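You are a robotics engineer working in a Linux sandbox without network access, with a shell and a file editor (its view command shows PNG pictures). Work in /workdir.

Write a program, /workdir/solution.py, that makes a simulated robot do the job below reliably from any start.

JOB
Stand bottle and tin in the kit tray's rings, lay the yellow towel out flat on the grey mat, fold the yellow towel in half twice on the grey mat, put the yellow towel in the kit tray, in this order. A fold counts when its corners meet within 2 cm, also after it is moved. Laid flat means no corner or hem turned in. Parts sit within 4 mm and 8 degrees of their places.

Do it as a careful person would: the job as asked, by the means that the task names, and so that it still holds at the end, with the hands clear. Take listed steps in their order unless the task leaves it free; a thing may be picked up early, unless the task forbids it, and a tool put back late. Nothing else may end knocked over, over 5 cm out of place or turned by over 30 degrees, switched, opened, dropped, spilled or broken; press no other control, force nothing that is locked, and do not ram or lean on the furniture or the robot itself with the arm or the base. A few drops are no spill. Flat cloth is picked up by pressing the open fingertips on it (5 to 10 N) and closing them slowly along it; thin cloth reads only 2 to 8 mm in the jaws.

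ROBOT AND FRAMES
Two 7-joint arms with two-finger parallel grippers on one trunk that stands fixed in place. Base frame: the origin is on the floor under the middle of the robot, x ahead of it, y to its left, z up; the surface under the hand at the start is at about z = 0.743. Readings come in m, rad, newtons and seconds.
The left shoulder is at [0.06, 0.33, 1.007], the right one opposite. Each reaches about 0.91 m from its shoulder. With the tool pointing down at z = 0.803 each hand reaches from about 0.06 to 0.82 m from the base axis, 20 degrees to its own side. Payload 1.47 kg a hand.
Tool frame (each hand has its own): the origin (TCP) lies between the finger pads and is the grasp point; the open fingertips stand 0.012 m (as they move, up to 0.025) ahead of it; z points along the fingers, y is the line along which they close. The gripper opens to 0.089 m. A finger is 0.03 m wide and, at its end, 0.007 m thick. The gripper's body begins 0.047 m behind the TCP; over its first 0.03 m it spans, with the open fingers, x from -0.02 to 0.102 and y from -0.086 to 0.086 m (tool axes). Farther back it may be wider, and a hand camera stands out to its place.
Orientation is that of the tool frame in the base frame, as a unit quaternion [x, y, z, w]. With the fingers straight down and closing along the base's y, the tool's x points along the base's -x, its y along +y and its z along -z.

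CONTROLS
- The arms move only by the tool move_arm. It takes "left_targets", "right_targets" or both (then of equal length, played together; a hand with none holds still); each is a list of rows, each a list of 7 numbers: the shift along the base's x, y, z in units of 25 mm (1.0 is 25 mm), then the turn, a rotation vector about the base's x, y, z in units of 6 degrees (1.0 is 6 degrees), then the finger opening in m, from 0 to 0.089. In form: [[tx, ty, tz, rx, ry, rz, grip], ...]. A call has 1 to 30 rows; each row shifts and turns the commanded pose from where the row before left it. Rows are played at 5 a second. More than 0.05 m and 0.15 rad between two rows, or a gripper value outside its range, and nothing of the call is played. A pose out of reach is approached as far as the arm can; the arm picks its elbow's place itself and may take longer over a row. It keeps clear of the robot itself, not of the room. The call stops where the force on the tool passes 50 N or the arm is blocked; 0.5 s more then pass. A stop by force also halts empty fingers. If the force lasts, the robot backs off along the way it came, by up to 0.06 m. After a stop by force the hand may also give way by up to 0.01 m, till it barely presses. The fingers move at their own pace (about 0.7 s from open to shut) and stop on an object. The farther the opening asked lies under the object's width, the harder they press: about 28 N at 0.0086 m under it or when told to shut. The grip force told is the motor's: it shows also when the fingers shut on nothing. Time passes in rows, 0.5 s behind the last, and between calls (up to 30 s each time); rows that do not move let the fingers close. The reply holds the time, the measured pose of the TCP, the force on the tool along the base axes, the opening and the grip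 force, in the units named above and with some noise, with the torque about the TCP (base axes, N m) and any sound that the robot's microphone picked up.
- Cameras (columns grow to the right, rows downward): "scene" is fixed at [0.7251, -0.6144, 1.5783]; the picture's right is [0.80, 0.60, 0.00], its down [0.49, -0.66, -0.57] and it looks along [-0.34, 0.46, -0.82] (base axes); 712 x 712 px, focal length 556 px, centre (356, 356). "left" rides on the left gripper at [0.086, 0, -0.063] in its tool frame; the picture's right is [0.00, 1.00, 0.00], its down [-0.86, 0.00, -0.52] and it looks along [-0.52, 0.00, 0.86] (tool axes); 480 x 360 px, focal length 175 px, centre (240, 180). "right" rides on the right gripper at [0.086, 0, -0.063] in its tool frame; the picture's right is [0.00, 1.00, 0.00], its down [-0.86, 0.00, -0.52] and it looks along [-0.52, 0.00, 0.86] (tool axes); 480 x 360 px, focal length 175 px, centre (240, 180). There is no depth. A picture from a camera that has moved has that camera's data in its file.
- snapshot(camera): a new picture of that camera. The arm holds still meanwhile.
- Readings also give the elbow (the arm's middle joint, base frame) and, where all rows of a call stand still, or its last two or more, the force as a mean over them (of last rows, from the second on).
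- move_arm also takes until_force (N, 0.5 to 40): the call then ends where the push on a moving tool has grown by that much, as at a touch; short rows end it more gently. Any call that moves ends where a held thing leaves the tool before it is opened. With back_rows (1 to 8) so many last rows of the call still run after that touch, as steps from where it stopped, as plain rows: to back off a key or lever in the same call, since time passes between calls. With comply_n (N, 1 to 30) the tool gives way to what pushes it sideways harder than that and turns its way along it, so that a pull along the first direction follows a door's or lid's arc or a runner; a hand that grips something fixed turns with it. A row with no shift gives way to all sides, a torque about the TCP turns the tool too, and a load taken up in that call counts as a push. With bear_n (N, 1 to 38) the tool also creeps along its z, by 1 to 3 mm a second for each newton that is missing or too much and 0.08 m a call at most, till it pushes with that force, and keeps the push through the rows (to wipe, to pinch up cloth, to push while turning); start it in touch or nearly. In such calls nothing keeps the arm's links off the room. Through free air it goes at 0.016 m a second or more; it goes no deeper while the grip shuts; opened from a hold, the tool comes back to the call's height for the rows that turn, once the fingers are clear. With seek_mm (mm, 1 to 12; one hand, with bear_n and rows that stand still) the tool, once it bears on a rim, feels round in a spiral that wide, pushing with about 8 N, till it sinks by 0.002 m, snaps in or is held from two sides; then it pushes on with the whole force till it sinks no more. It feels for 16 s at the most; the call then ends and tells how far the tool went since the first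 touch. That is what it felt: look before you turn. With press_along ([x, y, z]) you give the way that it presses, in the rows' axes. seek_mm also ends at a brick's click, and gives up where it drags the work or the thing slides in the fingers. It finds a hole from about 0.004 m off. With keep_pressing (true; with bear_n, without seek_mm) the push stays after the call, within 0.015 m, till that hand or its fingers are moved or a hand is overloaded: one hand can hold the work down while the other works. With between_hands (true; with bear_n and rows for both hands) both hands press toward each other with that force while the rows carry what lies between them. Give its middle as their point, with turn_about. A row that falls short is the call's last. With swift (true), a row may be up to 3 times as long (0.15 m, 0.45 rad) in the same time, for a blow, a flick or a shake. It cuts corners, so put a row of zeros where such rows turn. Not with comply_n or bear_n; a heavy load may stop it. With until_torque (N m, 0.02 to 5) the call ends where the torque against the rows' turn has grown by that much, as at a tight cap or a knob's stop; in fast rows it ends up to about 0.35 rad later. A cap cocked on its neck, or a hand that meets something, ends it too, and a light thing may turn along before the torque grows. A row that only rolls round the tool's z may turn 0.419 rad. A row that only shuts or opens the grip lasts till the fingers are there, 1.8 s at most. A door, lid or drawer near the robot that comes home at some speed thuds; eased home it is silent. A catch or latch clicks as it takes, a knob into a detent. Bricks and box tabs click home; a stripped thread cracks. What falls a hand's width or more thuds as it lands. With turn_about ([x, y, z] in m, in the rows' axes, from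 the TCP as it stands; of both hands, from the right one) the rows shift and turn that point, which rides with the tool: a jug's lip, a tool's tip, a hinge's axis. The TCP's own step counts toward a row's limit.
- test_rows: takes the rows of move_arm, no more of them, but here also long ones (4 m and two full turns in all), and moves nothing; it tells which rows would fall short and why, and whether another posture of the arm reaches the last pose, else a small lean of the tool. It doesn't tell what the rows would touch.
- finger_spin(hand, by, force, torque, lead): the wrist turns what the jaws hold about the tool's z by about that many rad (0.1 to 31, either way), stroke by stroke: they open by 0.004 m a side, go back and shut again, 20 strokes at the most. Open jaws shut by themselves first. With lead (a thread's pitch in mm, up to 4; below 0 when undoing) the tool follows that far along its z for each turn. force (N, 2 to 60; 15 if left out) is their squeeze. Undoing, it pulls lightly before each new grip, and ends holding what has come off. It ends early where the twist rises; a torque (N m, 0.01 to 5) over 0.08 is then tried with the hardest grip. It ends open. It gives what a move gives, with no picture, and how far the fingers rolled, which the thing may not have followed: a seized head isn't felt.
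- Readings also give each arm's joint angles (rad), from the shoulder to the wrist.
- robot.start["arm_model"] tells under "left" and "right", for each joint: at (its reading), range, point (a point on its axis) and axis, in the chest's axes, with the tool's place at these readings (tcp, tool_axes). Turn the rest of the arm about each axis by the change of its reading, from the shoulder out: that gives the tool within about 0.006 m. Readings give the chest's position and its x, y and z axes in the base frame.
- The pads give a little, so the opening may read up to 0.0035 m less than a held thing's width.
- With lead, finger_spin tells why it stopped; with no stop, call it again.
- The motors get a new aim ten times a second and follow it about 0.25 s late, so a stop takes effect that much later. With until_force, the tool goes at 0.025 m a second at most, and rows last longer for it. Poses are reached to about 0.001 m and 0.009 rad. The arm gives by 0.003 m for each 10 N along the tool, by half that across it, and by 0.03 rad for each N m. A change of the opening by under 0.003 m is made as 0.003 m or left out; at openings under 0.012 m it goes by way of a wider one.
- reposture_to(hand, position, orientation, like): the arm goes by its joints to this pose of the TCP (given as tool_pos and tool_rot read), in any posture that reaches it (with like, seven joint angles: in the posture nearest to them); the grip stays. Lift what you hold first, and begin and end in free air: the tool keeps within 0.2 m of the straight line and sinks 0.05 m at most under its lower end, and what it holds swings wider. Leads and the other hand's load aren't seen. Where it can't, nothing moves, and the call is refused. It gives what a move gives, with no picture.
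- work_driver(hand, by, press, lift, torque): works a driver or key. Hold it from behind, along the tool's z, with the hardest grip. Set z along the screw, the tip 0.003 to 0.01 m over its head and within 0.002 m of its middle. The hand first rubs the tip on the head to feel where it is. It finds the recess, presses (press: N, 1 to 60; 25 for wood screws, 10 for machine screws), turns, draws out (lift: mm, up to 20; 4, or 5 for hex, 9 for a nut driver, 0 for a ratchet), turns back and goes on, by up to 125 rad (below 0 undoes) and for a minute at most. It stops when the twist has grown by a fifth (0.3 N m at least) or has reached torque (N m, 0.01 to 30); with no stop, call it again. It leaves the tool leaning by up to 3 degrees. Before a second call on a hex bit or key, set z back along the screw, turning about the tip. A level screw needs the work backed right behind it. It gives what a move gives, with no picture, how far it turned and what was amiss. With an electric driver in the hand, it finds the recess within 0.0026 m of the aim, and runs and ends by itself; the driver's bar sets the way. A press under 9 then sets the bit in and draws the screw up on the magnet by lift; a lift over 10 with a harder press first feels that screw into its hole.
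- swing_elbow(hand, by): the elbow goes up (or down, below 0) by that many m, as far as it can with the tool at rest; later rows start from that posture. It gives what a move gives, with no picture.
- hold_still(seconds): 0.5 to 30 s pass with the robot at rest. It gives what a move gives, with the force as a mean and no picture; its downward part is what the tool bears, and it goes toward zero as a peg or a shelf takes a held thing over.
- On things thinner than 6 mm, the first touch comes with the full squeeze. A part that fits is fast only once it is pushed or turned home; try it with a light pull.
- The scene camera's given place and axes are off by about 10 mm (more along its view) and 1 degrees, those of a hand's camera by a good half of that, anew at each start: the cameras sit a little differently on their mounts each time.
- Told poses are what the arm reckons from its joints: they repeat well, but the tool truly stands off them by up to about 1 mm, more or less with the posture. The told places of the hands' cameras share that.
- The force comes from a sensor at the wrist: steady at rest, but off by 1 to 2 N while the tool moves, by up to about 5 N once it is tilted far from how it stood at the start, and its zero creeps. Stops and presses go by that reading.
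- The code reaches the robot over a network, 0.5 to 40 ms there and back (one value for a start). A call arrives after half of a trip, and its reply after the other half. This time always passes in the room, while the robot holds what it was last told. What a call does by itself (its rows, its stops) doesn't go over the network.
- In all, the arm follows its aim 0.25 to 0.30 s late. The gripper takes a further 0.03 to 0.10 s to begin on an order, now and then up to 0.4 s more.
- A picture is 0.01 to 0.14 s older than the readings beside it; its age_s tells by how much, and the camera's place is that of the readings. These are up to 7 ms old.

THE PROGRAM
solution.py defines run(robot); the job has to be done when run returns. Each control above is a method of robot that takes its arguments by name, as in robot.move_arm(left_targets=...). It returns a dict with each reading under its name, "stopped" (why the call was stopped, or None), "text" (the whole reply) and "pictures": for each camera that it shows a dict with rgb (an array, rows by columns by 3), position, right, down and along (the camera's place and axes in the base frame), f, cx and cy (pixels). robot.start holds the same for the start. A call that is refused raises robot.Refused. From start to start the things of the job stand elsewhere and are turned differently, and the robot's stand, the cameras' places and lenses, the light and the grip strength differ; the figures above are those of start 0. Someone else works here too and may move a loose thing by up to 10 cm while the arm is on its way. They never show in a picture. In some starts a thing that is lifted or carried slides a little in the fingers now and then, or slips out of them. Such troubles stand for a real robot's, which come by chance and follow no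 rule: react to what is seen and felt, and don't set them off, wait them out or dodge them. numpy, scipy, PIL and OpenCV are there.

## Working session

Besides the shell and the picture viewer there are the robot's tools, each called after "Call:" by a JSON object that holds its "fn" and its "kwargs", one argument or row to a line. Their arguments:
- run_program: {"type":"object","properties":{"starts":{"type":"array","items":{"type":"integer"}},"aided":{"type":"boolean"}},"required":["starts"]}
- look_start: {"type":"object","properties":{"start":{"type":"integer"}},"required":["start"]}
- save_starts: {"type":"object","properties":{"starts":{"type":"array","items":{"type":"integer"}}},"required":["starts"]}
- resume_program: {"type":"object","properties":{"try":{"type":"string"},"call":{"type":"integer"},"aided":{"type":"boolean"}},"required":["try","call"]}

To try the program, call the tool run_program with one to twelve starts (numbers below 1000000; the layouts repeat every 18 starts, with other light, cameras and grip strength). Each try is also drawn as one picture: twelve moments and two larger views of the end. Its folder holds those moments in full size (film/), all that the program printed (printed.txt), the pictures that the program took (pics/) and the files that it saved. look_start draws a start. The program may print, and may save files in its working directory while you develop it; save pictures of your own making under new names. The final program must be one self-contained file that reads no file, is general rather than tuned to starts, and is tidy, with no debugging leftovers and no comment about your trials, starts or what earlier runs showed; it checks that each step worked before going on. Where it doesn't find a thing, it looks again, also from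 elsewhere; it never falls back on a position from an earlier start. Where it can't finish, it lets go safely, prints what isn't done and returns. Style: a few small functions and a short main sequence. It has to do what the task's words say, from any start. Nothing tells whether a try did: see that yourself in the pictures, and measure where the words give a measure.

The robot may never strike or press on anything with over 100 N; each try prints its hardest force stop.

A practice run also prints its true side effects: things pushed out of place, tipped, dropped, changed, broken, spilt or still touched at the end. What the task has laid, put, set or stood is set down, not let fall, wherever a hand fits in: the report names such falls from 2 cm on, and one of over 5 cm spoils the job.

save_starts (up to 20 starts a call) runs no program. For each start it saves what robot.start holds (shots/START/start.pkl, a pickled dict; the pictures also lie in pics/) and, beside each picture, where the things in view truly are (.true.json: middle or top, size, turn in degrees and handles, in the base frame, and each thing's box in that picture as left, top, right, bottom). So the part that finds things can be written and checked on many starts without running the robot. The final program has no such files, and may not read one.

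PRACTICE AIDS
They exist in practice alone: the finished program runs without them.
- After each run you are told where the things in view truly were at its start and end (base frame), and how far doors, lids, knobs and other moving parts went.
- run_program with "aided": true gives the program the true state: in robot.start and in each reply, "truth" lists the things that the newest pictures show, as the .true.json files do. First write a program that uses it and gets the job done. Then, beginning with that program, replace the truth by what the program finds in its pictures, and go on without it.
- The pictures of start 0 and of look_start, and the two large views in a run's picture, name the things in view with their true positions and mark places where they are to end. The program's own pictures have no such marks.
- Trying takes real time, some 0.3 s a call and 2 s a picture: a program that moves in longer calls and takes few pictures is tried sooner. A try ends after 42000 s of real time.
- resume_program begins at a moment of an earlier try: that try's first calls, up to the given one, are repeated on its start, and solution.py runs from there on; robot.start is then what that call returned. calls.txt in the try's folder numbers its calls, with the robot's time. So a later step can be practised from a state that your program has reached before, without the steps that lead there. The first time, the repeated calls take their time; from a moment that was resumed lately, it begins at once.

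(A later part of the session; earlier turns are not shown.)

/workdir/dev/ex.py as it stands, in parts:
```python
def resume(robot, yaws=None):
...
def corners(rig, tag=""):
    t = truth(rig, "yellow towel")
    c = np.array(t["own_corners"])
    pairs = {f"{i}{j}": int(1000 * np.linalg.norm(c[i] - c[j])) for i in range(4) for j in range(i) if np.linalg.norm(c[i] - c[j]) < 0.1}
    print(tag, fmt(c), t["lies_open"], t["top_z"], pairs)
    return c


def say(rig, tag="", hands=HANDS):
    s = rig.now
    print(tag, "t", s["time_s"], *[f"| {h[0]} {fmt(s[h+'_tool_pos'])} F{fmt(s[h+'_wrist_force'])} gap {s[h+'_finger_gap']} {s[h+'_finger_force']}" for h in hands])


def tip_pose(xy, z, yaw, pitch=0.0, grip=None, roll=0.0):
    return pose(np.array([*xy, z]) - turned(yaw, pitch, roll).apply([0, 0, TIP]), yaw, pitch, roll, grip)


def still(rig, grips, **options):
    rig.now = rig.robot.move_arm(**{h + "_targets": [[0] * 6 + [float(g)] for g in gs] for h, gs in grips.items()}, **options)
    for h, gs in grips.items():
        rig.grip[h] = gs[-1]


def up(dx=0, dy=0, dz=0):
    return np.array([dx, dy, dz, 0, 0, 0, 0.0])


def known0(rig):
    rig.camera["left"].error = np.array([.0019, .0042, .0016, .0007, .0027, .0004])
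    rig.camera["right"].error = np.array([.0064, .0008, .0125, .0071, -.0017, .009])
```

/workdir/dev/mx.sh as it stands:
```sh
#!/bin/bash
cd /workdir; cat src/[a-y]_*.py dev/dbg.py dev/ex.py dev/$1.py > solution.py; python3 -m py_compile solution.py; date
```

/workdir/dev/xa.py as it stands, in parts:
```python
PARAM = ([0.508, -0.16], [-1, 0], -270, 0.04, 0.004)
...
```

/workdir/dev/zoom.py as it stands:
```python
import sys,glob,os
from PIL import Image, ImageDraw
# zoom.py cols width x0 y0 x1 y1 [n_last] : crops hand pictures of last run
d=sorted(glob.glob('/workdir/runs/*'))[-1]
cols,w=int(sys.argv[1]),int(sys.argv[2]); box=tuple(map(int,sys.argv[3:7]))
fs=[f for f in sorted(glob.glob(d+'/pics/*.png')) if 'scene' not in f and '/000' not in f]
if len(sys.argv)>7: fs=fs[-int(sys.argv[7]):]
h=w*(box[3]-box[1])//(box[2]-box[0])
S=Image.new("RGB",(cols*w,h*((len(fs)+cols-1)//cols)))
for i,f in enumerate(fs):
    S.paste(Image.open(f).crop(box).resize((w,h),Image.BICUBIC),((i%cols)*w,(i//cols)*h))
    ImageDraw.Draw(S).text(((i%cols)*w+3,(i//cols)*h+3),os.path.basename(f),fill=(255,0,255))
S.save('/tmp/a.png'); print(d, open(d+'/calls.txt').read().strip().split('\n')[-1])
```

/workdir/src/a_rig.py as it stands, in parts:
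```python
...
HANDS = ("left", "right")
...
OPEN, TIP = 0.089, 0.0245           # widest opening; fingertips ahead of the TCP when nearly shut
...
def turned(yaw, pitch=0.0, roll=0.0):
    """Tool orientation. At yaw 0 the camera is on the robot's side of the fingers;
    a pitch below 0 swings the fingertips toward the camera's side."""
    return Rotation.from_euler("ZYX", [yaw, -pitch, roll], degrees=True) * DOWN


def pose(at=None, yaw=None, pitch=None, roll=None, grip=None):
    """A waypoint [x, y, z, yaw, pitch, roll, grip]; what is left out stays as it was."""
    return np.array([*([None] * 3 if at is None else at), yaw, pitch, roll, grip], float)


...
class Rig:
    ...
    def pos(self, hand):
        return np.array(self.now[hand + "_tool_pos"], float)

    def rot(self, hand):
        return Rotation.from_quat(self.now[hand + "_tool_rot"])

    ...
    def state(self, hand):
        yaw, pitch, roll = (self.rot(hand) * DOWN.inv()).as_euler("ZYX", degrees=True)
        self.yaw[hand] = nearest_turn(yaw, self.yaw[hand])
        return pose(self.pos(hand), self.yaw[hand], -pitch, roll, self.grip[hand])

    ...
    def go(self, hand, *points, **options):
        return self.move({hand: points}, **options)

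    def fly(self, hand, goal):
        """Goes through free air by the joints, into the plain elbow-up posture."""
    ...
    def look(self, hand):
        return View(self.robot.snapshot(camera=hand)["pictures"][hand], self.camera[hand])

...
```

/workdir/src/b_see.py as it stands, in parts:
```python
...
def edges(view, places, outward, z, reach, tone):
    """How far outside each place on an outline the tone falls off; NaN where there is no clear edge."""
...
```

View /tmp/a.png

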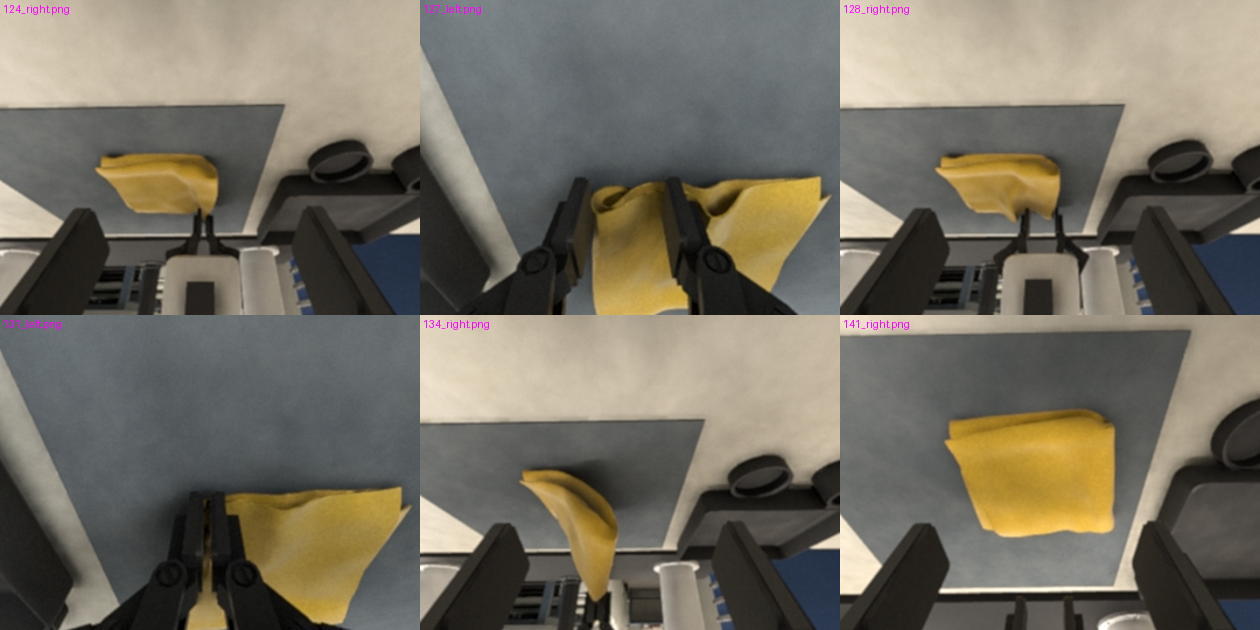

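```bash
cd /workdir && cat > dev/x16.py <<'EOF'
def run(robot):
    rig = resume(robot); known0(rig); rig.grip = {h: 0 for h in HANDS}
    still(rig, {"right": [0.03]})
    rig.go("right", pose(rig.pos("right") + [0.01, -0.01, 0.03]), pose(rig.pos("right") + [0.1, -0.1, 0.1]), pose([0.55, -0.5, 0.95]))
    tip = (rig.pos("left") + rig.rot("left").apply([0, 0, TIP]))[:2] + [0, 0.008]
    rig.go("left", tip_pose(tip, 0.748, 0, 0), step=0.005)
    still(rig, {"left": [0] * 3}, bear_n=4); say(rig, "low", ["left"])
    r = max((PARAM, -PARAM), key=lambda r: -turned(0, 0, r).apply([0, 0, 1])[1])
    rig.go("left", tip_pose(tip, 0.750, 0, 0, roll=r), turn=6); say(rig, "rolled", ["left"]); rig.look("left")
    rig.go("left", tip_pose(tip, 0.754, 0, 0, roll=r / 3), turn=6)
    rig.go("left", pose(grip=0.03), tip_pose(tip, 0.79, 0, 0, 0.05), step=0.015); corners(rig, "free")
    rig.go("left", tip_pose(tip + [-0.03, 0], 0.78, 0, 30, OPEN)); rig.look("left")
    rig.now = robot.hold_still(seconds=4); corners(rig, "later"); rig.look("left")
    rig.go("left", tip_pose(tip, 0.79, 0, 0, 0.05), tip_pose(tip + [0, -0.005], 0.750, 0, 0, 0.05), step=0.015); rig.look("left")
    rig.go("left", tip_pose(tip, 0.751, 0, 0, 0.02), pose(grip=0), pose()); say(rig, "reshut", ["left"]); corners(rig); rig.look("left")
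    Q = rig.state("left")
    d = np.array([1, 1]) / 2 ** 0.5
    rig.go("left", *[Q + up(*d * s, dz) for s, dz in ((0.01, 0.04), (0.05, 0.11), (0.09, 0.18), (0.10, 0.22))], step=0.025)
    corners(rig, "up"); rig.look("left")
    rig.go("left", *[Q + up(*d * s, dz) for s, dz in ((0.17, 0.20), (0.16, 0.165), (0.11, 0.11), (0.05, 0.05), (0.01, 0.015), (0, 0.008))], step=0.025)
    corners(rig, "down")
    still(rig, {"left": [0.03]})
    rig.go("left", pose(rig.pos("left") + [0, -0.01, 0.03]), pose(rig.pos("left") + [0.05, 0.06, 0.09], 0, -10, 0, OPEN))
    corners(rig, "end"); rig.look("left")
EOF
(echo "PARAM = 35"; cat dev/x16.py) > dev/xa.py; dev/mx.sh xa
```

```text
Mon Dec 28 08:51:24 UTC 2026
```

Call:
{"fn": "resume_program", "kwargs": {
  "try": "036_start0",
  "call": 89,
  "aided": true
}}

```text
start 0: the program ran to its end; ended at 156 s after 31 calls; force stops 0; side effects: none; picture: runs/043_start0/film.png
truly, at the start (base frame, m): polish bottle middle [0.681, 0.111, 0.801], turned -45.0 degrees; wax tin middle [0.585, 0.234, 0.76], turned -76.0 degrees; yellow towel middle [0.304, 0.205, 0.758], its own corners [[0.215, 0.309, 0.759], [0.288, 0.253, 0.741], [0.276, 0.049, 0.744], [0.428, 0.167, 0.741]], 32% lying open; grey mat top [0.395, -0.095, 0.743], turned -90.0 degrees; kit tray top [0.348, -0.413, 0.744], turned -90.0 degrees; kit tray middle [0.381, -0.413, 0.757], turned -90.0 degrees
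truly, at the end (base frame, m): polish bottle middle [0.681, 0.111, 0.801], turned -45.0 degrees; wax tin middle [0.585, 0.234, 0.76], turned -76.0 degrees; yellow towel middle [0.444, -0.153, 0.754], its own corners [[0.397, -0.08, 0.744], [0.428, -0.107, 0.745], [0.442, -0.096, 0.756], [0.414, -0.124, 0.744]], 26% lying open; grey mat top [0.395, -0.095, 0.743], turned -90.0 degrees; kit tray middle [0.381, -0.413, 0.757], turned -90.0 degrees
low t 130.1 | l [.3707 -.1955 .775] F[1. -1.7 3.6] gap 0.0053 4.3
rolled t 132.3 | l [.371 -.1793 .773] F[.5 .8 10.2] gap 0.0036 28.2
free [[.354 -.081 .746] [.363 -.086 .744] [.369 -.065 .744] [.358 -.08 .744]] 0.27 0.761 {'10': 10, '20': 22, '21': 21, '30': 4, '31': 7, '32': 18}
later [[.354 -.081 .746] [.363 -.086 .744] [.369 -.065 .744] [.358 -.08 .744]] 0.27 0.761 {'10': 10, '20': 22, '21': 21, '30': 4, '31': 7, '32': 18}
reshut t 146.4 | l [.3693 -.1929 .7759] F[.3 -.5 .5] gap 0.0065 16.4
 [[.353 -.08 .746] [.363 -.086 .744] [.369 -.065 .744] [.358 -.079 .744]] 0.26 0.767 {'10': 11, '20': 22, '21': 21, '30': 5, '31': 8, '32': 17}
up [[.418 -.114 .856] [.415 -.136 .843] [.416 -.129 .823] [.418 -.13 .855]] 0.11 0.985 {'10': 25, '20': 36, '21': 21, '30': 16, '31': 13, '32': 32}
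down [[.397 -.08 .745] [.428 -.107 .745] [.442 -.096 .756] [.414 -.124 .744]] 0.25 0.775 {'10': 41, '20': 49, '21': 20, '30': 47, '31': 22, '32': 41}
end [[.397 -.08 .744] [.428 -.107 .745] [.442 -.096 .756] [.414 -.124 .744]] 0.26 0.772 {'10': 41, '20': 49, '21': 20, '30': 47, '31': 22, '32': 41}
```

```bash
cd /workdir && cat runs/043_start0/log.txt; python3 dev/zoom.py 4 380 60 50 420 320 7
```

```text
/workdir/runs/043_start0 120 155.8 s snapshot
```

View /tmp/a.png

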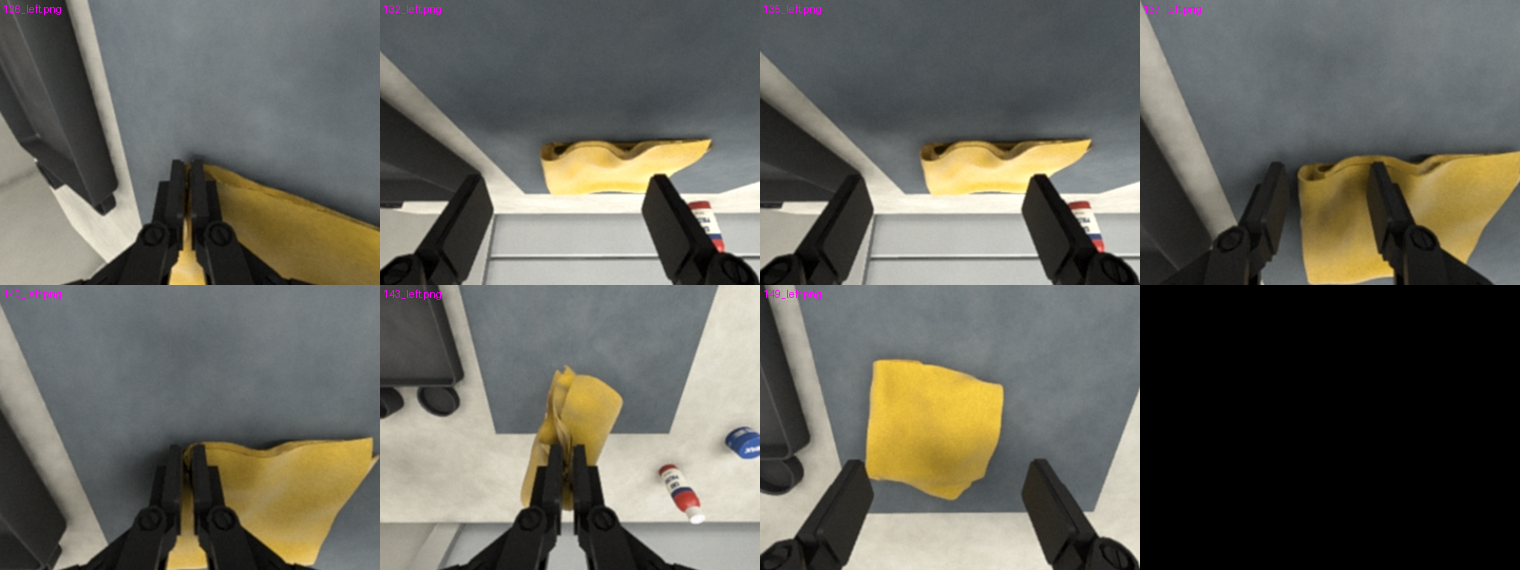

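```bash
cd /workdir && sed -n 98,108p runs/043_start0/calls.txt | tr '\n' ';'; cat > dev/x17.py <<'EOF'
def run(robot):
    rig = resume(robot); known0(rig)
    rig.go("left", pose([0.3, -0.1, 0.9]), pose([0.3, 0.25, 0.95]))
    x = PARAM
    rig.fly("right", tip_pose([0.41, -0.21], 0.86, -180, 0, OPEN))
    v = rig.look("right")
    ys = -0.21 - np.nanmedian(edges(v, np.c_[x + np.linspace(-0.01, 0.01, 5), np.full(5, -0.21)], np.array([[0, -1.0]]), 0.75, 0.025, yellowness))
    print("spine", ys)
    tip = np.array([x, ys + 0.016])
    rig.go("right", tip_pose(tip, 0.79, -180, 0, 0.05), tip_pose(tip, 0.7495, -180, 0, 0.05), step=0.015); rig.look("right")
    tip = tip + [0, 0.006]
    rig.go("right", tip_pose(tip, 0.7505, -180, 0, 0.03), tip_pose(tip + [0, 0.004], 0.752, -180, 0, 0.013), pose(grip=0), pose()); say(rig, "reshut", ["right"]); corners(rig); rig.look("right")
    Q = rig.state("right")
    goal = np.array([0.348 + x - 0.432, -0.413 - 0.05]) - tip
    rig.go("right", Q + up(0, -0.005, 0.02), Q + up(-0.01, -0.03, 0.05), Q + up(goal[0] * 0.8, goal[1] * 0.6, 0.05), step=0.02)
    corners(rig, "over"); rig.look("right")
    rig.go("right", Q + up(goal[0], goal[1] + 0.02, 0.045), Q + up(goal[0], goal[1] - 0.01, 0.02), Q + up(goal[0], goal[1] - 0.02, 0.006), step=0.02)
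    corners(rig, "down")
    still(rig, {"right": [0.03]})
    rig.go("right", pose(rig.pos("right") + [0, -0.005, 0.03]), pose([0.37, -0.413, 0.89], -180, -10, 0, OPEN))
    corners(rig, "end"); rig.look("right")
EOF
(echo "PARAM = 0.432"; cat dev/x17.py) > dev/xa.py; dev/mx.sh xa
```

```text
98 132.3 s snapshot;99 133.7 s move_arm;100 136.0 s move_arm;101 136.0 s snapshot;102 137.7 s move_arm;103 137.7 s snapshot;104 142.2 s hold_still;105 142.2 s snapshot;106 142.3 s snapshot;107 144.4 s move_arm;108 144.4 s snapshot;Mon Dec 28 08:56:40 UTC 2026
```

```bash
cd /workdir && ls dev src && wc -l src/* && cat dev/ex.py dev/mx.sh dev/x17.py
```

```text
dev:
base.py
data.py
dbg.py
e1.py
e10.py
e11.py
e2.py
e3.py
e4.py
e5.py
e6.py
e7.py
e8.py
e9.py
env.py
ex.py
last.sh
m1.py
mk.sh
mx.sh
s1.py
sheet.py
t_things.py
x1.py
x10.py
x11.py
x12.py
x13.py
x14.py
x15.py
x16.py
x17.py
x2.py
x3.py
x4.py
x5.py
x6.py
x7.py
x8.py
x9.py
xa.py
zoom.py

src:
a_rig.py
b_see.py
c_things.py
  147 src/a_rig.py
  225 src/b_see.py
  231 src/c_things.py
  603 total


def resume(robot, yaws=None):
    s = dict(robot.hold_still(seconds=0.5))
    s["pictures"] = {h: robot.snapshot(camera=h)["pictures"][h] for h in HANDS}
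    s["truth"] = []
    robot.start = s
    rig = Rig(robot)
    for h in HANDS:
        rig.yaw[h] = np.degrees(s[h + "_joint angles"][6]) * SIDE[h] + 180 * SIDE[h]
        rig.grip[h] = min(OPEN, rig.gap(h)) if rig.gap(h) > 0.012 else 0.0
    return rig


def corners(rig, tag=""):
    t = truth(rig, "yellow towel")
    c = np.array(t["own_corners"])
    pairs = {f"{i}{j}": int(1000 * np.linalg.norm(c[i] - c[j])) for i in range(4) for j in range(i) if np.linalg.norm(c[i] - c[j]) < 0.1}
    print(tag, fmt(c), t["lies_open"], t["top_z"], pairs)
    return c


def say(rig, tag="", hands=HANDS):
    s = rig.now
    print(tag, "t", s["time_s"], *[f"| {h[0]} {fmt(s[h+'_tool_pos'])} F{fmt(s[h+'_wrist_force'])} gap {s[h+'_finger_gap']} {s[h+'_finger_force']}" for h in hands])


def tip_pose(xy, z, yaw, pitch=0.0, grip=None, roll=0.0):
    return pose(np.array([*xy, z]) - turned(yaw, pitch, roll).apply([0, 0, TIP]), yaw, pitch, roll, grip)


def still(rig, grips, **options):
    rig.now = rig.robot.move_arm(**{h + "_targets": [[0] * 6 + [float(g)] for g in gs] for h, gs in grips.items()}, **options)
    for h, gs in grips.items():
        rig.grip[h] = gs[-1]


def up(dx=0, dy=0, dz=0):
    return np.array([dx, dy, dz, 0, 0, 0, 0.0])


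def known0(rig):
    rig.camera["left"].error = np.array([.0019, .0042, .0016, .0007, .0027, .0004])
    rig.camera["right"].error = np.array([.0064, .0008, .0125, .0071, -.0017, .009])
#!/bin/bash
cd /workdir; cat src/[a-y]_*.py dev/dbg.py dev/ex.py dev/$1.py > solution.py; python3 -m py_compile solution.py; date
def run(robot):
    rig = resume(robot); known0(rig)
    rig.go("left", pose([0.3, -0.1, 0.9]), pose([0.3, 0.25, 0.95]))
    x = PARAM
    rig.fly("right", tip_pose([0.41, -0.21], 0.86, -180, 0, OPEN))
    v = rig.look("right")
    ys = -0.21 - np.nanmedian(edges(v, np.c_[x + np.linspace(-0.01, 0.01, 5), np.full(5, -0.21)], np.array([[0, -1.0]]), 0.75, 0.025, yellowness))
    print("spine", ys)
    tip = np.array([x, ys + 0.016])
    rig.go("right", tip_pose(tip, 0.79, -180, 0, 0.05), tip_pose(tip, 0.7495, -180, 0, 0.05), step=0.015); rig.look("right")
    tip = tip + [0, 0.006]
    rig.go("right", tip_pose(tip, 0.7505, -180, 0, 0.03), tip_pose(tip + [0, 0.004], 0.752, -180, 0, 0.013), pose(grip=0), pose()); say(rig, "reshut", ["right"]); corners(rig); rig.look("right")
    Q = rig.state("right")
    goal = np.array([0.348 + x - 0.432, -0.413 - 0.05]) - tip
    rig.go("right", Q + up(0, -0.005, 0.02), Q + up(-0.01, -0.03, 0.05), Q + up(goal[0] * 0.8, goal[1] * 0.6, 0.05), step=0.02)
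    corners(rig, "over"); rig.look("right")
    rig.go("right", Q + up(goal[0], goal[1] + 0.02, 0.045), Q + up(goal[0], goal[1] - 0.01, 0.02), Q + up(goal[0], goal[1] - 0.02, 0.006), step=0.02)
    corners(rig, "down")
    still(rig, {"right": [0.03]})
    rig.go("right", pose(rig.pos("right") + [0, -0.005, 0.03]), pose([0.37, -0.413, 0.89], -180, -10, 0, OPEN))
    corners(rig, "end"); rig.look("right")
```

```bash
cd /workdir && cat src/a_rig.py src/b_see.py
```

```text
"""Packs a polishing kit: bottle and tin go into the tray's rings, then the towel is spread,
folded twice on the mat and laid in the tray. Lengths are in m, angles in degrees."""
from collections import namedtuple

import cv2
import numpy as np
from scipy import ndimage
from scipy.optimize import least_squares
from scipy.spatial import KDTree
from scipy.spatial.transform import Rotation

HANDS = ("left", "right")
SIDE = {"left": 1, "right": -1}
SHOULDER = {"left": np.array([0.06, 0.33, 1.007]), "right": np.array([0.06, -0.33, 1.007])}
DOWN = Rotation.from_quat([0, 1, 0, 0])
OPEN, TIP = 0.089, 0.0245           # widest opening; fingertips ahead of the TCP when nearly shut
TABLE_Z, MAT_Z, MAT_SIZE = 0.740, 0.743, 0.36
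TRAY_Z, WALL_Z, TRAY_SIZE = 0.744, 0.775, 0.225


class Trouble(Exception):
    """A step that could not be completed."""


# ---------------------------------------------------------------- moving

def turned(yaw, pitch=0.0, roll=0.0):
    """Tool orientation. At yaw 0 the camera is on the robot's side of the fingers;
    a pitch below 0 swings the fingertips toward the camera's side."""
    return Rotation.from_euler("ZYX", [yaw, -pitch, roll], degrees=True) * DOWN


def pose(at=None, yaw=None, pitch=None, roll=None, grip=None):
    """A waypoint [x, y, z, yaw, pitch, roll, grip]; what is left out stays as it was."""
    return np.array([*([None] * 3 if at is None else at), yaw, pitch, roll, grip], float)


def heading(angle):
    return np.array([np.cos(np.radians(angle)), np.sin(np.radians(angle))])


def bearing(vector):
    return np.degrees(np.arctan2(vector[1], vector[0]))


def unit(vector):
    return np.asarray(vector) / np.linalg.norm(vector)


def nearest_turn(angle, to, period=360):
    return to + (angle - to + period / 2) % period - period / 2


class Rig:
    """The two arms and their cameras."""

    def __init__(self, robot):
        self.robot, self.now = robot, robot.start
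        self.yaw = {h: 0.0 for h in HANDS}
        self.grip = {h: OPEN for h in HANDS}
        self.camera = {h: Camera(robot.start["pictures"][h], self.pos(h), self.rot(h)) for h in HANDS}

    def pos(self, hand):
        return np.array(self.now[hand + "_tool_pos"], float)

    def rot(self, hand):
        return Rotation.from_quat(self.now[hand + "_tool_rot"])

    def gap(self, hand):
        return self.now[hand + "_finger_gap"]

    def force(self, hand):
        return np.array(self.now[hand + "_wrist_force"], float)

    def state(self, hand):
        yaw, pitch, roll = (self.rot(hand) * DOWN.inv()).as_euler("ZYX", degrees=True)
        self.yaw[hand] = nearest_turn(yaw, self.yaw[hand])
        return pose(self.pos(hand), self.yaw[hand], -pitch, roll, self.grip[hand])

    def rows(self, ways, step, turn):
        """Cuts each hand's waypoints into the rows of move_arm; also gives the pose after each row."""
        last = {h: self.state(h) for h in ways}
        rows, poses = {h: [] for h in ways}, {h: [] for h in ways}
        for points in zip(*ways.values()):
            goal = {h: np.where(np.isnan(p), last[h], p) for h, p in zip(ways, points)}
            count = max(max(np.linalg.norm((goal[h] - last[h])[:3]) / step,
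                            np.linalg.norm((goal[h] - last[h])[3:6]) / turn, 1) for h in ways)
            for h in ways:
                line = np.linspace(last[h], goal[h], int(np.ceil(count)) + 1)
                line[:, 6] = goal[h][6]
                for a, b in zip(line, line[1:]):
                    spin = (turned(*b[3:6]) * turned(*a[3:6]).inv()).as_rotvec(degrees=True)
                    rows[h].append(np.r_[(b - a)[:3] / 0.025, spin / 6, b[6]].tolist())
                    poses[h].append(b)
            last = goal
        return rows, poses

    def move(self, ways, step=0.04, turn=7.5, **options):
        """Moves the hands together through their waypoints; True if they arrive."""
        rows, poses = self.rows(ways, step, turn)
        for first in range(0, len(next(iter(rows.values()))), 30):
            part = slice(first, first + 30)
            self.now = self.robot.move_arm(**{h + "_targets": rows[h][part] for h in ways}, **options)
            for h in ways:
                self.yaw[h], self.grip[h] = poses[h][part][-1][[3, 6]]
            note(self)
            if self.now["stopped"]:
                return False
        return all(np.linalg.norm(self.pos(h) - poses[h][-1][:3]) < 0.012 for h in ways)

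    def go(self, hand, *points, **options):
        return self.move({hand: points}, **options)

    def fly(self, hand, goal):
        """Goes through free air by the joints, into the plain elbow-up posture."""
        goal = np.where(np.isnan(goal), self.state(hand), goal)
        side, out = SIDE[hand], bearing(goal[:3] - SHOULDER[hand])
        goal[3] = nearest_turn(goal[3], out + 180 * side)
        like = np.radians([-side * out, 0, 0, 120, 0, 60, side * (goal[3] - out) - 180])
        try:
            self.now = self.robot.reposture_to(hand=hand, position=goal[:3].tolist(), like=like.tolist(),
                                               orientation=turned(*goal[3:6]).as_quat().tolist())
            self.yaw[hand] = goal[3]
        except self.robot.Refused as e:
            log("refused", hand, goal.round(2), e)
        return self.go(hand, goal)

    def look(self, hand):
        return View(self.robot.snapshot(camera=hand)["pictures"][hand], self.camera[hand])

    def eye_pose(self, hand, eye, yaw, pitch):
        """The waypoint that brings the hand's camera to a place."""
        return pose(np.asarray(eye) - turned(yaw, pitch).apply(self.camera[hand].mount), yaw, pitch, 0, OPEN)

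    def look_from(self, hand, eye, pitch=-12.0):
        self.fly(hand, self.eye_pose(hand, eye, 180 * SIDE[hand], pitch))
        return self.look(hand)

    def rise(self, hand, z=0.96):
        if self.pos(hand)[2] < z - 0.01:
            self.go(hand, pose([None, None, z]))

    def park(self, hand):
        self.rise(hand)
        self.fly(hand, pose([0.45, 0.5 * SIDE[hand], 1.05], 180 * SIDE[hand], 0, 0, OPEN))


# ---------------------------------------------------------------- seeing

class Camera:
    """A hand's camera: its place on the tool, the error of its told pose, and what the open fingers hide."""

    def __init__(self, picture, tcp, rot):
        self.mount = rot.inv().apply(picture["position"] - tcp)
        self.error, self.tint = np.zeros(6), np.ones(3, np.float32)
        self.clear = np.ones(np.shape(picture["rgb"])[:2], np.uint8)
        finger = np.array([[x, y, z] for x in (-0.02, 0.02) for y, z in
                           ((0.036, 0.02), (0.060, 0.02), (0.072, -0.03), (0.03, -0.06), (0.09, -0.06))])
        body = np.array([[x, y, z] for x in (-0.02, 0.036) for y in (-0.09, 0.09) for z in (-0.047, -0.08)])
        for part in (finger, finger * [1, -1, 1], body):
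            pixels = View(picture, self).pixels(tcp + rot.apply(part)).clip(-5000, 5000)
            cv2.fillConvexPoly(self.clear, cv2.convexHull(pixels.astype(np.int32)), 0)


class View:
    """One picture. The told camera pose is corrected by a shift and a turn in the camera's axes."""

    def __init__(self, picture, camera):
        self.picture, self.camera = picture, camera
        self.told = np.array([picture[k] for k in ("right", "down", "along")], float).T
        self.f, self.centre = picture["f"], np.array([picture["cx"], picture["cy"]]) - 0.5

    @property
    def rgb(self):
        return np.asarray(self.picture["rgb"], np.float32) / self.camera.tint

    @property
    def eye(self):
        return self.picture["position"] + self.told @ self.camera.error[:3]

    @property
    def axes(self):
        return self.told @ Rotation.from_rotvec(self.camera.error[3:]).as_matrix()

    def pixels(self, points):
        local = (np.asarray(points) - self.eye) @ self.axes
        return local[..., :2] / np.maximum(local[..., 2:], 1e-6) * self.f + self.centre

    def rays(self, pixels):
        flat = (np.asarray(pixels, float) - self.centre) / self.f
        return np.concatenate([flat, np.ones_like(flat[..., :1])], -1) @ self.axes.T

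    def ground(self, pixels, z):
        """Where the rays of these pixels meet the level z."""
        rays = self.rays(pixels)
        return (self.eye + rays * (z - self.eye[2]) / rays[..., 2:])[..., :2]

    def colours(self, xy, z):
        """The colours seen at a 2-d array of places on the level z; NaN where they are out of sight."""
        pixels = self.pixels(at_height(xy, z)).clip(-9, 9999).astype(np.float32)
        image = np.where(self.camera.clear[..., None] > 0, self.rgb, np.float32("nan"))
        return cv2.remap(image, pixels, None, cv2.INTER_LINEAR, borderValue=(np.nan,) * 3)


class Plan:
    """A square grid on the table, in which pictures are redrawn as seen from straight above."""

    def __init__(self, centre, size, cell):
        self.cell, self.origin = cell, np.asarray(centre) - size / 2
        self.xy = self.origin + np.moveaxis(np.indices((int(size / cell),) * 2), 0, -1) * cell

    def parts(self, mask):
        """The places of each connected part of a mask, the largest first."""
        labels, count = ndimage.label(mask)
        order = np.argsort(-np.bincount(labels.ravel(), minlength=count + 1)[1:])
        return [self.xy[labels == 1 + i] for i in order[:8]]


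def at_height(xy, z):
    xy = np.asarray(xy, float)
    return np.concatenate([xy, np.zeros_like(xy[..., :1]) + z], -1)


def across(vector):
    return np.stack([-vector[..., 1], vector[..., 0]], -1)


def table_colour(colours):
    """The colour of the table, which is the brightest large grey surface."""
    seen = colours[np.isfinite(colours[..., 0])]
    grey = seen[seen.min(1) > 0.65 * seen.max(1)]
    level = grey.sum(1)
    low, high = np.percentile(level, [80, 95])
    return grey[(level >= low) & (level <= high)].mean(0)


def darkness(colours):
    return -colours.mean(-1)


def redness(colours):
    r, g, b = np.moveaxis(colours, -1, 0)
    return r - g - 2 * np.maximum(g - b, 0)


def blueness(colours):
    return colours[..., 2] - 1.25 * colours[..., 0]


def yellowness(colours):
    return colours[..., :2].min(-1) - colours[..., 2]


def has(tone, colours):
    return tone(colours) > 0.11 * (colours.sum(-1) + 60)


def edges(view, places, outward, z, reach, tone):
    """How far outside each place on an outline the tone falls off; NaN where there is no clear edge."""
    offsets = np.linspace(-1, 1, 41) * (reach + 0.003)
    colours = view.colours(places[:, None] + offsets[:, None] * outward[:, None], z)
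    fall = -np.gradient(ndimage.gaussian_filter1d(tone(colours), 1.0, axis=1), axis=1)
    fall = np.nan_to_num(fall * np.isfinite(fall).all(1, keepdims=True))
    peak = fall.max(1)
    weight = np.maximum(fall - 0.5 * peak[:, None], 0) * (abs(offsets - offsets[fall.argmax(1), None]) < 0.006)
    clear = peak > 0.4 * np.percentile(peak, 90)
    if tone is not yellowness:
        clear &= ~has(yellowness, colours).any(1)
    return np.where(clear, weight @ offsets / (weight.sum(1) + 1e-9), np.nan)


def find_mat(views):
    """The mat's rough middle and turn, as [x, y, angle]; takes the cameras' colour cast from the table."""
    plan = Plan([0.55, 0.0], 1.2, 0.004)
    mask = np.zeros(plan.xy.shape[:2], bool)
    for view in views:
        colours = view.colours(plan.xy, MAT_Z)
        table = table_colour(colours)
        view.camera.tint *= table / table.mean()
        r, g, b = np.moveaxis(colours / table, -1, 0)
        mask |= ndimage.binary_opening((g > 0.25) & (g < 0.7) & (b > 1.15 * r) & (b < 1.7 * r), iterations=3)
    for part in plan.parts(mask):
        centre, size, angle = cv2.minAreaRect(part.astype(np.float32))
        if np.abs(np.array(size) - MAT_SIZE).max() < 0.05:
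            return np.array([*centre, nearest_turn(angle, 0, 90)])
    return None


def calibrate(views, mat):
    """Fits the mat's place and the cameras' errors to the mat's edges in all views; gives the mat's place."""
    cameras = list(dict.fromkeys(view.camera for view in views))
    likely = np.tile([0.006] * 3 + [0.01] * 3, len(cameras))

    def misfit(guess, seen):
        for camera, error in zip(cameras, guess[3:].reshape(-1, 6)):
            camera.error = error
        gaps = [(view.ground(pixels, MAT_Z) - guess[:2]) @ heading(guess[2] + side) - MAT_SIZE / 2
                for view, side, pixels in seen]
        return np.concatenate([*gaps, 0.0005 * guess[3:] / likely]) * 1000

    guess = np.concatenate([mat, *[camera.error for camera in cameras]])
    for reach in (0.025, 0.010, 0.004):
        seen = []
        for side in (0, 90, 180, 270):
            out = heading(guess[2] + side)
            places = guess[:2] + MAT_SIZE * (out / 2 + np.linspace(-0.45, 0.45, 25)[:, None] * across(out))
            for view in views:
                if (view.eye[:2] - guess[:2]) @ out < MAT_SIZE / 2:
                    found = places + edges(view, places, out[None], MAT_Z, reach, darkness)[:, None] * out
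                    seen.append((view, side, view.pixels(at_height(found[np.isfinite(found[:, 0])], MAT_Z))))
        guess = least_squares(misfit, guess, args=(seen,), loss="cauchy", f_scale=reach * 150,
                              x_scale=np.r_[0.01, 0.01, 1, likely]).x
    if np.median(np.abs(misfit(guess, seen))) > 1.0:
        raise Trouble("the mat's edges do not agree between the pictures")
    return guess[:3]


def find_tray(view):
    """The tray's middle and turn, and the rough middles of its two rings."""
    plan = Plan(view.eye[:2], 0.7, 0.002)
    colours = view.colours(plan.xy, WALL_Z)
    shade = colours / table_colour(colours)
    dark = (shade.mean(-1) < 0.5) & (shade[..., 2] - shade[..., 0] < 0.07)
    dark = ndimage.binary_fill_holes(ndimage.binary_opening(dark, iterations=2))
    for body in plan.parts(cv2.morphologyEx(np.uint8(dark), cv2.MORPH_OPEN, np.ones((45, 45)))):
        centre, size, angle = cv2.minAreaRect(body.astype(np.float32))
        beyond = np.abs((plan.xy - centre) @ heading([angle, angle + 90])).max(-1) - TRAY_SIZE / 2
        blobs = plan.parts(ndimage.binary_opening(dark & (beyond > 0.012), iterations=5))
        rings = [blob.mean(0) for blob in blobs if 0.0012 < len(blob) * plan.cell ** 2 < 0.005
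                 and np.linalg.norm(blob.mean(0) - centre) < 0.2]
        if np.abs(np.array(size) - TRAY_SIZE).max() < 0.03 and len(rings) == 2:
            return np.array([*centre, nearest_turn(angle, 0, 90)]), rings
    return None


def fit_round(view, outline, place, tone, foot=TABLE_Z):
    """Fits an upright round shape, given as (radius, height) pairs, to the edges in a view.
    Gives its place and the share of its outline that is seen to fit."""
    spokes = heading(np.arange(0, 360, 6)).T
    shape = np.concatenate([at_height(radius * spokes, foot + height) for radius, height in outline])
    level = shape[:, 2].mean()
    for reach in (0.012, 0.005, 0.002):
        cast = view.ground(view.pixels(shape + [*place, 0]), level)
        offsets = edges(view, cast[np.argmax(spokes @ cast.T, 1)], spokes, level, reach, tone) * 1000
        found = np.isfinite(offsets)
        if found.sum() < 20:
            return place, 0.0
        fit = least_squares(lambda shift: spokes[found] @ shift - offsets[found], np.zeros(2),
                            loss="cauchy", f_scale=reach * 200)
        place = place + fit.x / 1000
    return place, np.sum(np.abs(fit.fun) < 1.0) / len(spokes)


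def find_thing(view, thing, foot=TABLE_Z):
    """Where the bottle or the tin stands upright, from the blobs of its colour; or None."""
    labels, count = ndimage.label(has(thing.tone, view.rgb))
    sizes = np.bincount(labels.ravel(), minlength=count + 1)[1:]
    fits = [(None, 0.41)]
    for label in [1 + i for i in np.argsort(-sizes)[:6] if sizes[i] > 30]:
        blob = np.argwhere(labels == label)[:, ::-1]
        middle = (blob.min(0) + blob.max(0)) / 2
        if unit(view.rays(middle))[2] < -0.45:
            place = view.ground(middle, foot + np.mean(thing.outline, 0)[1])
            fits.append(fit_round(view, thing.outline, place, thing.tone, foot))
    return max(fits, key=lambda fit: fit[1])[0]


Thing = namedtuple("Thing", "name width height hold tone outline ring")
BOTTLE = Thing("bottle", 0.044, 0.122, 0.074, redness, ((0.021, 0.077), (0.021, 0.092), (0.018, 0.1)), ((0.026, 0.0), (0.026, 0.039)))
TIN = Thing("tin", 0.055, 0.040, 0.030, blueness, ((0.027, 0.002), (0.027, 0.039)), ((0.0325, 0.0), (0.0325, 0.016)))
```

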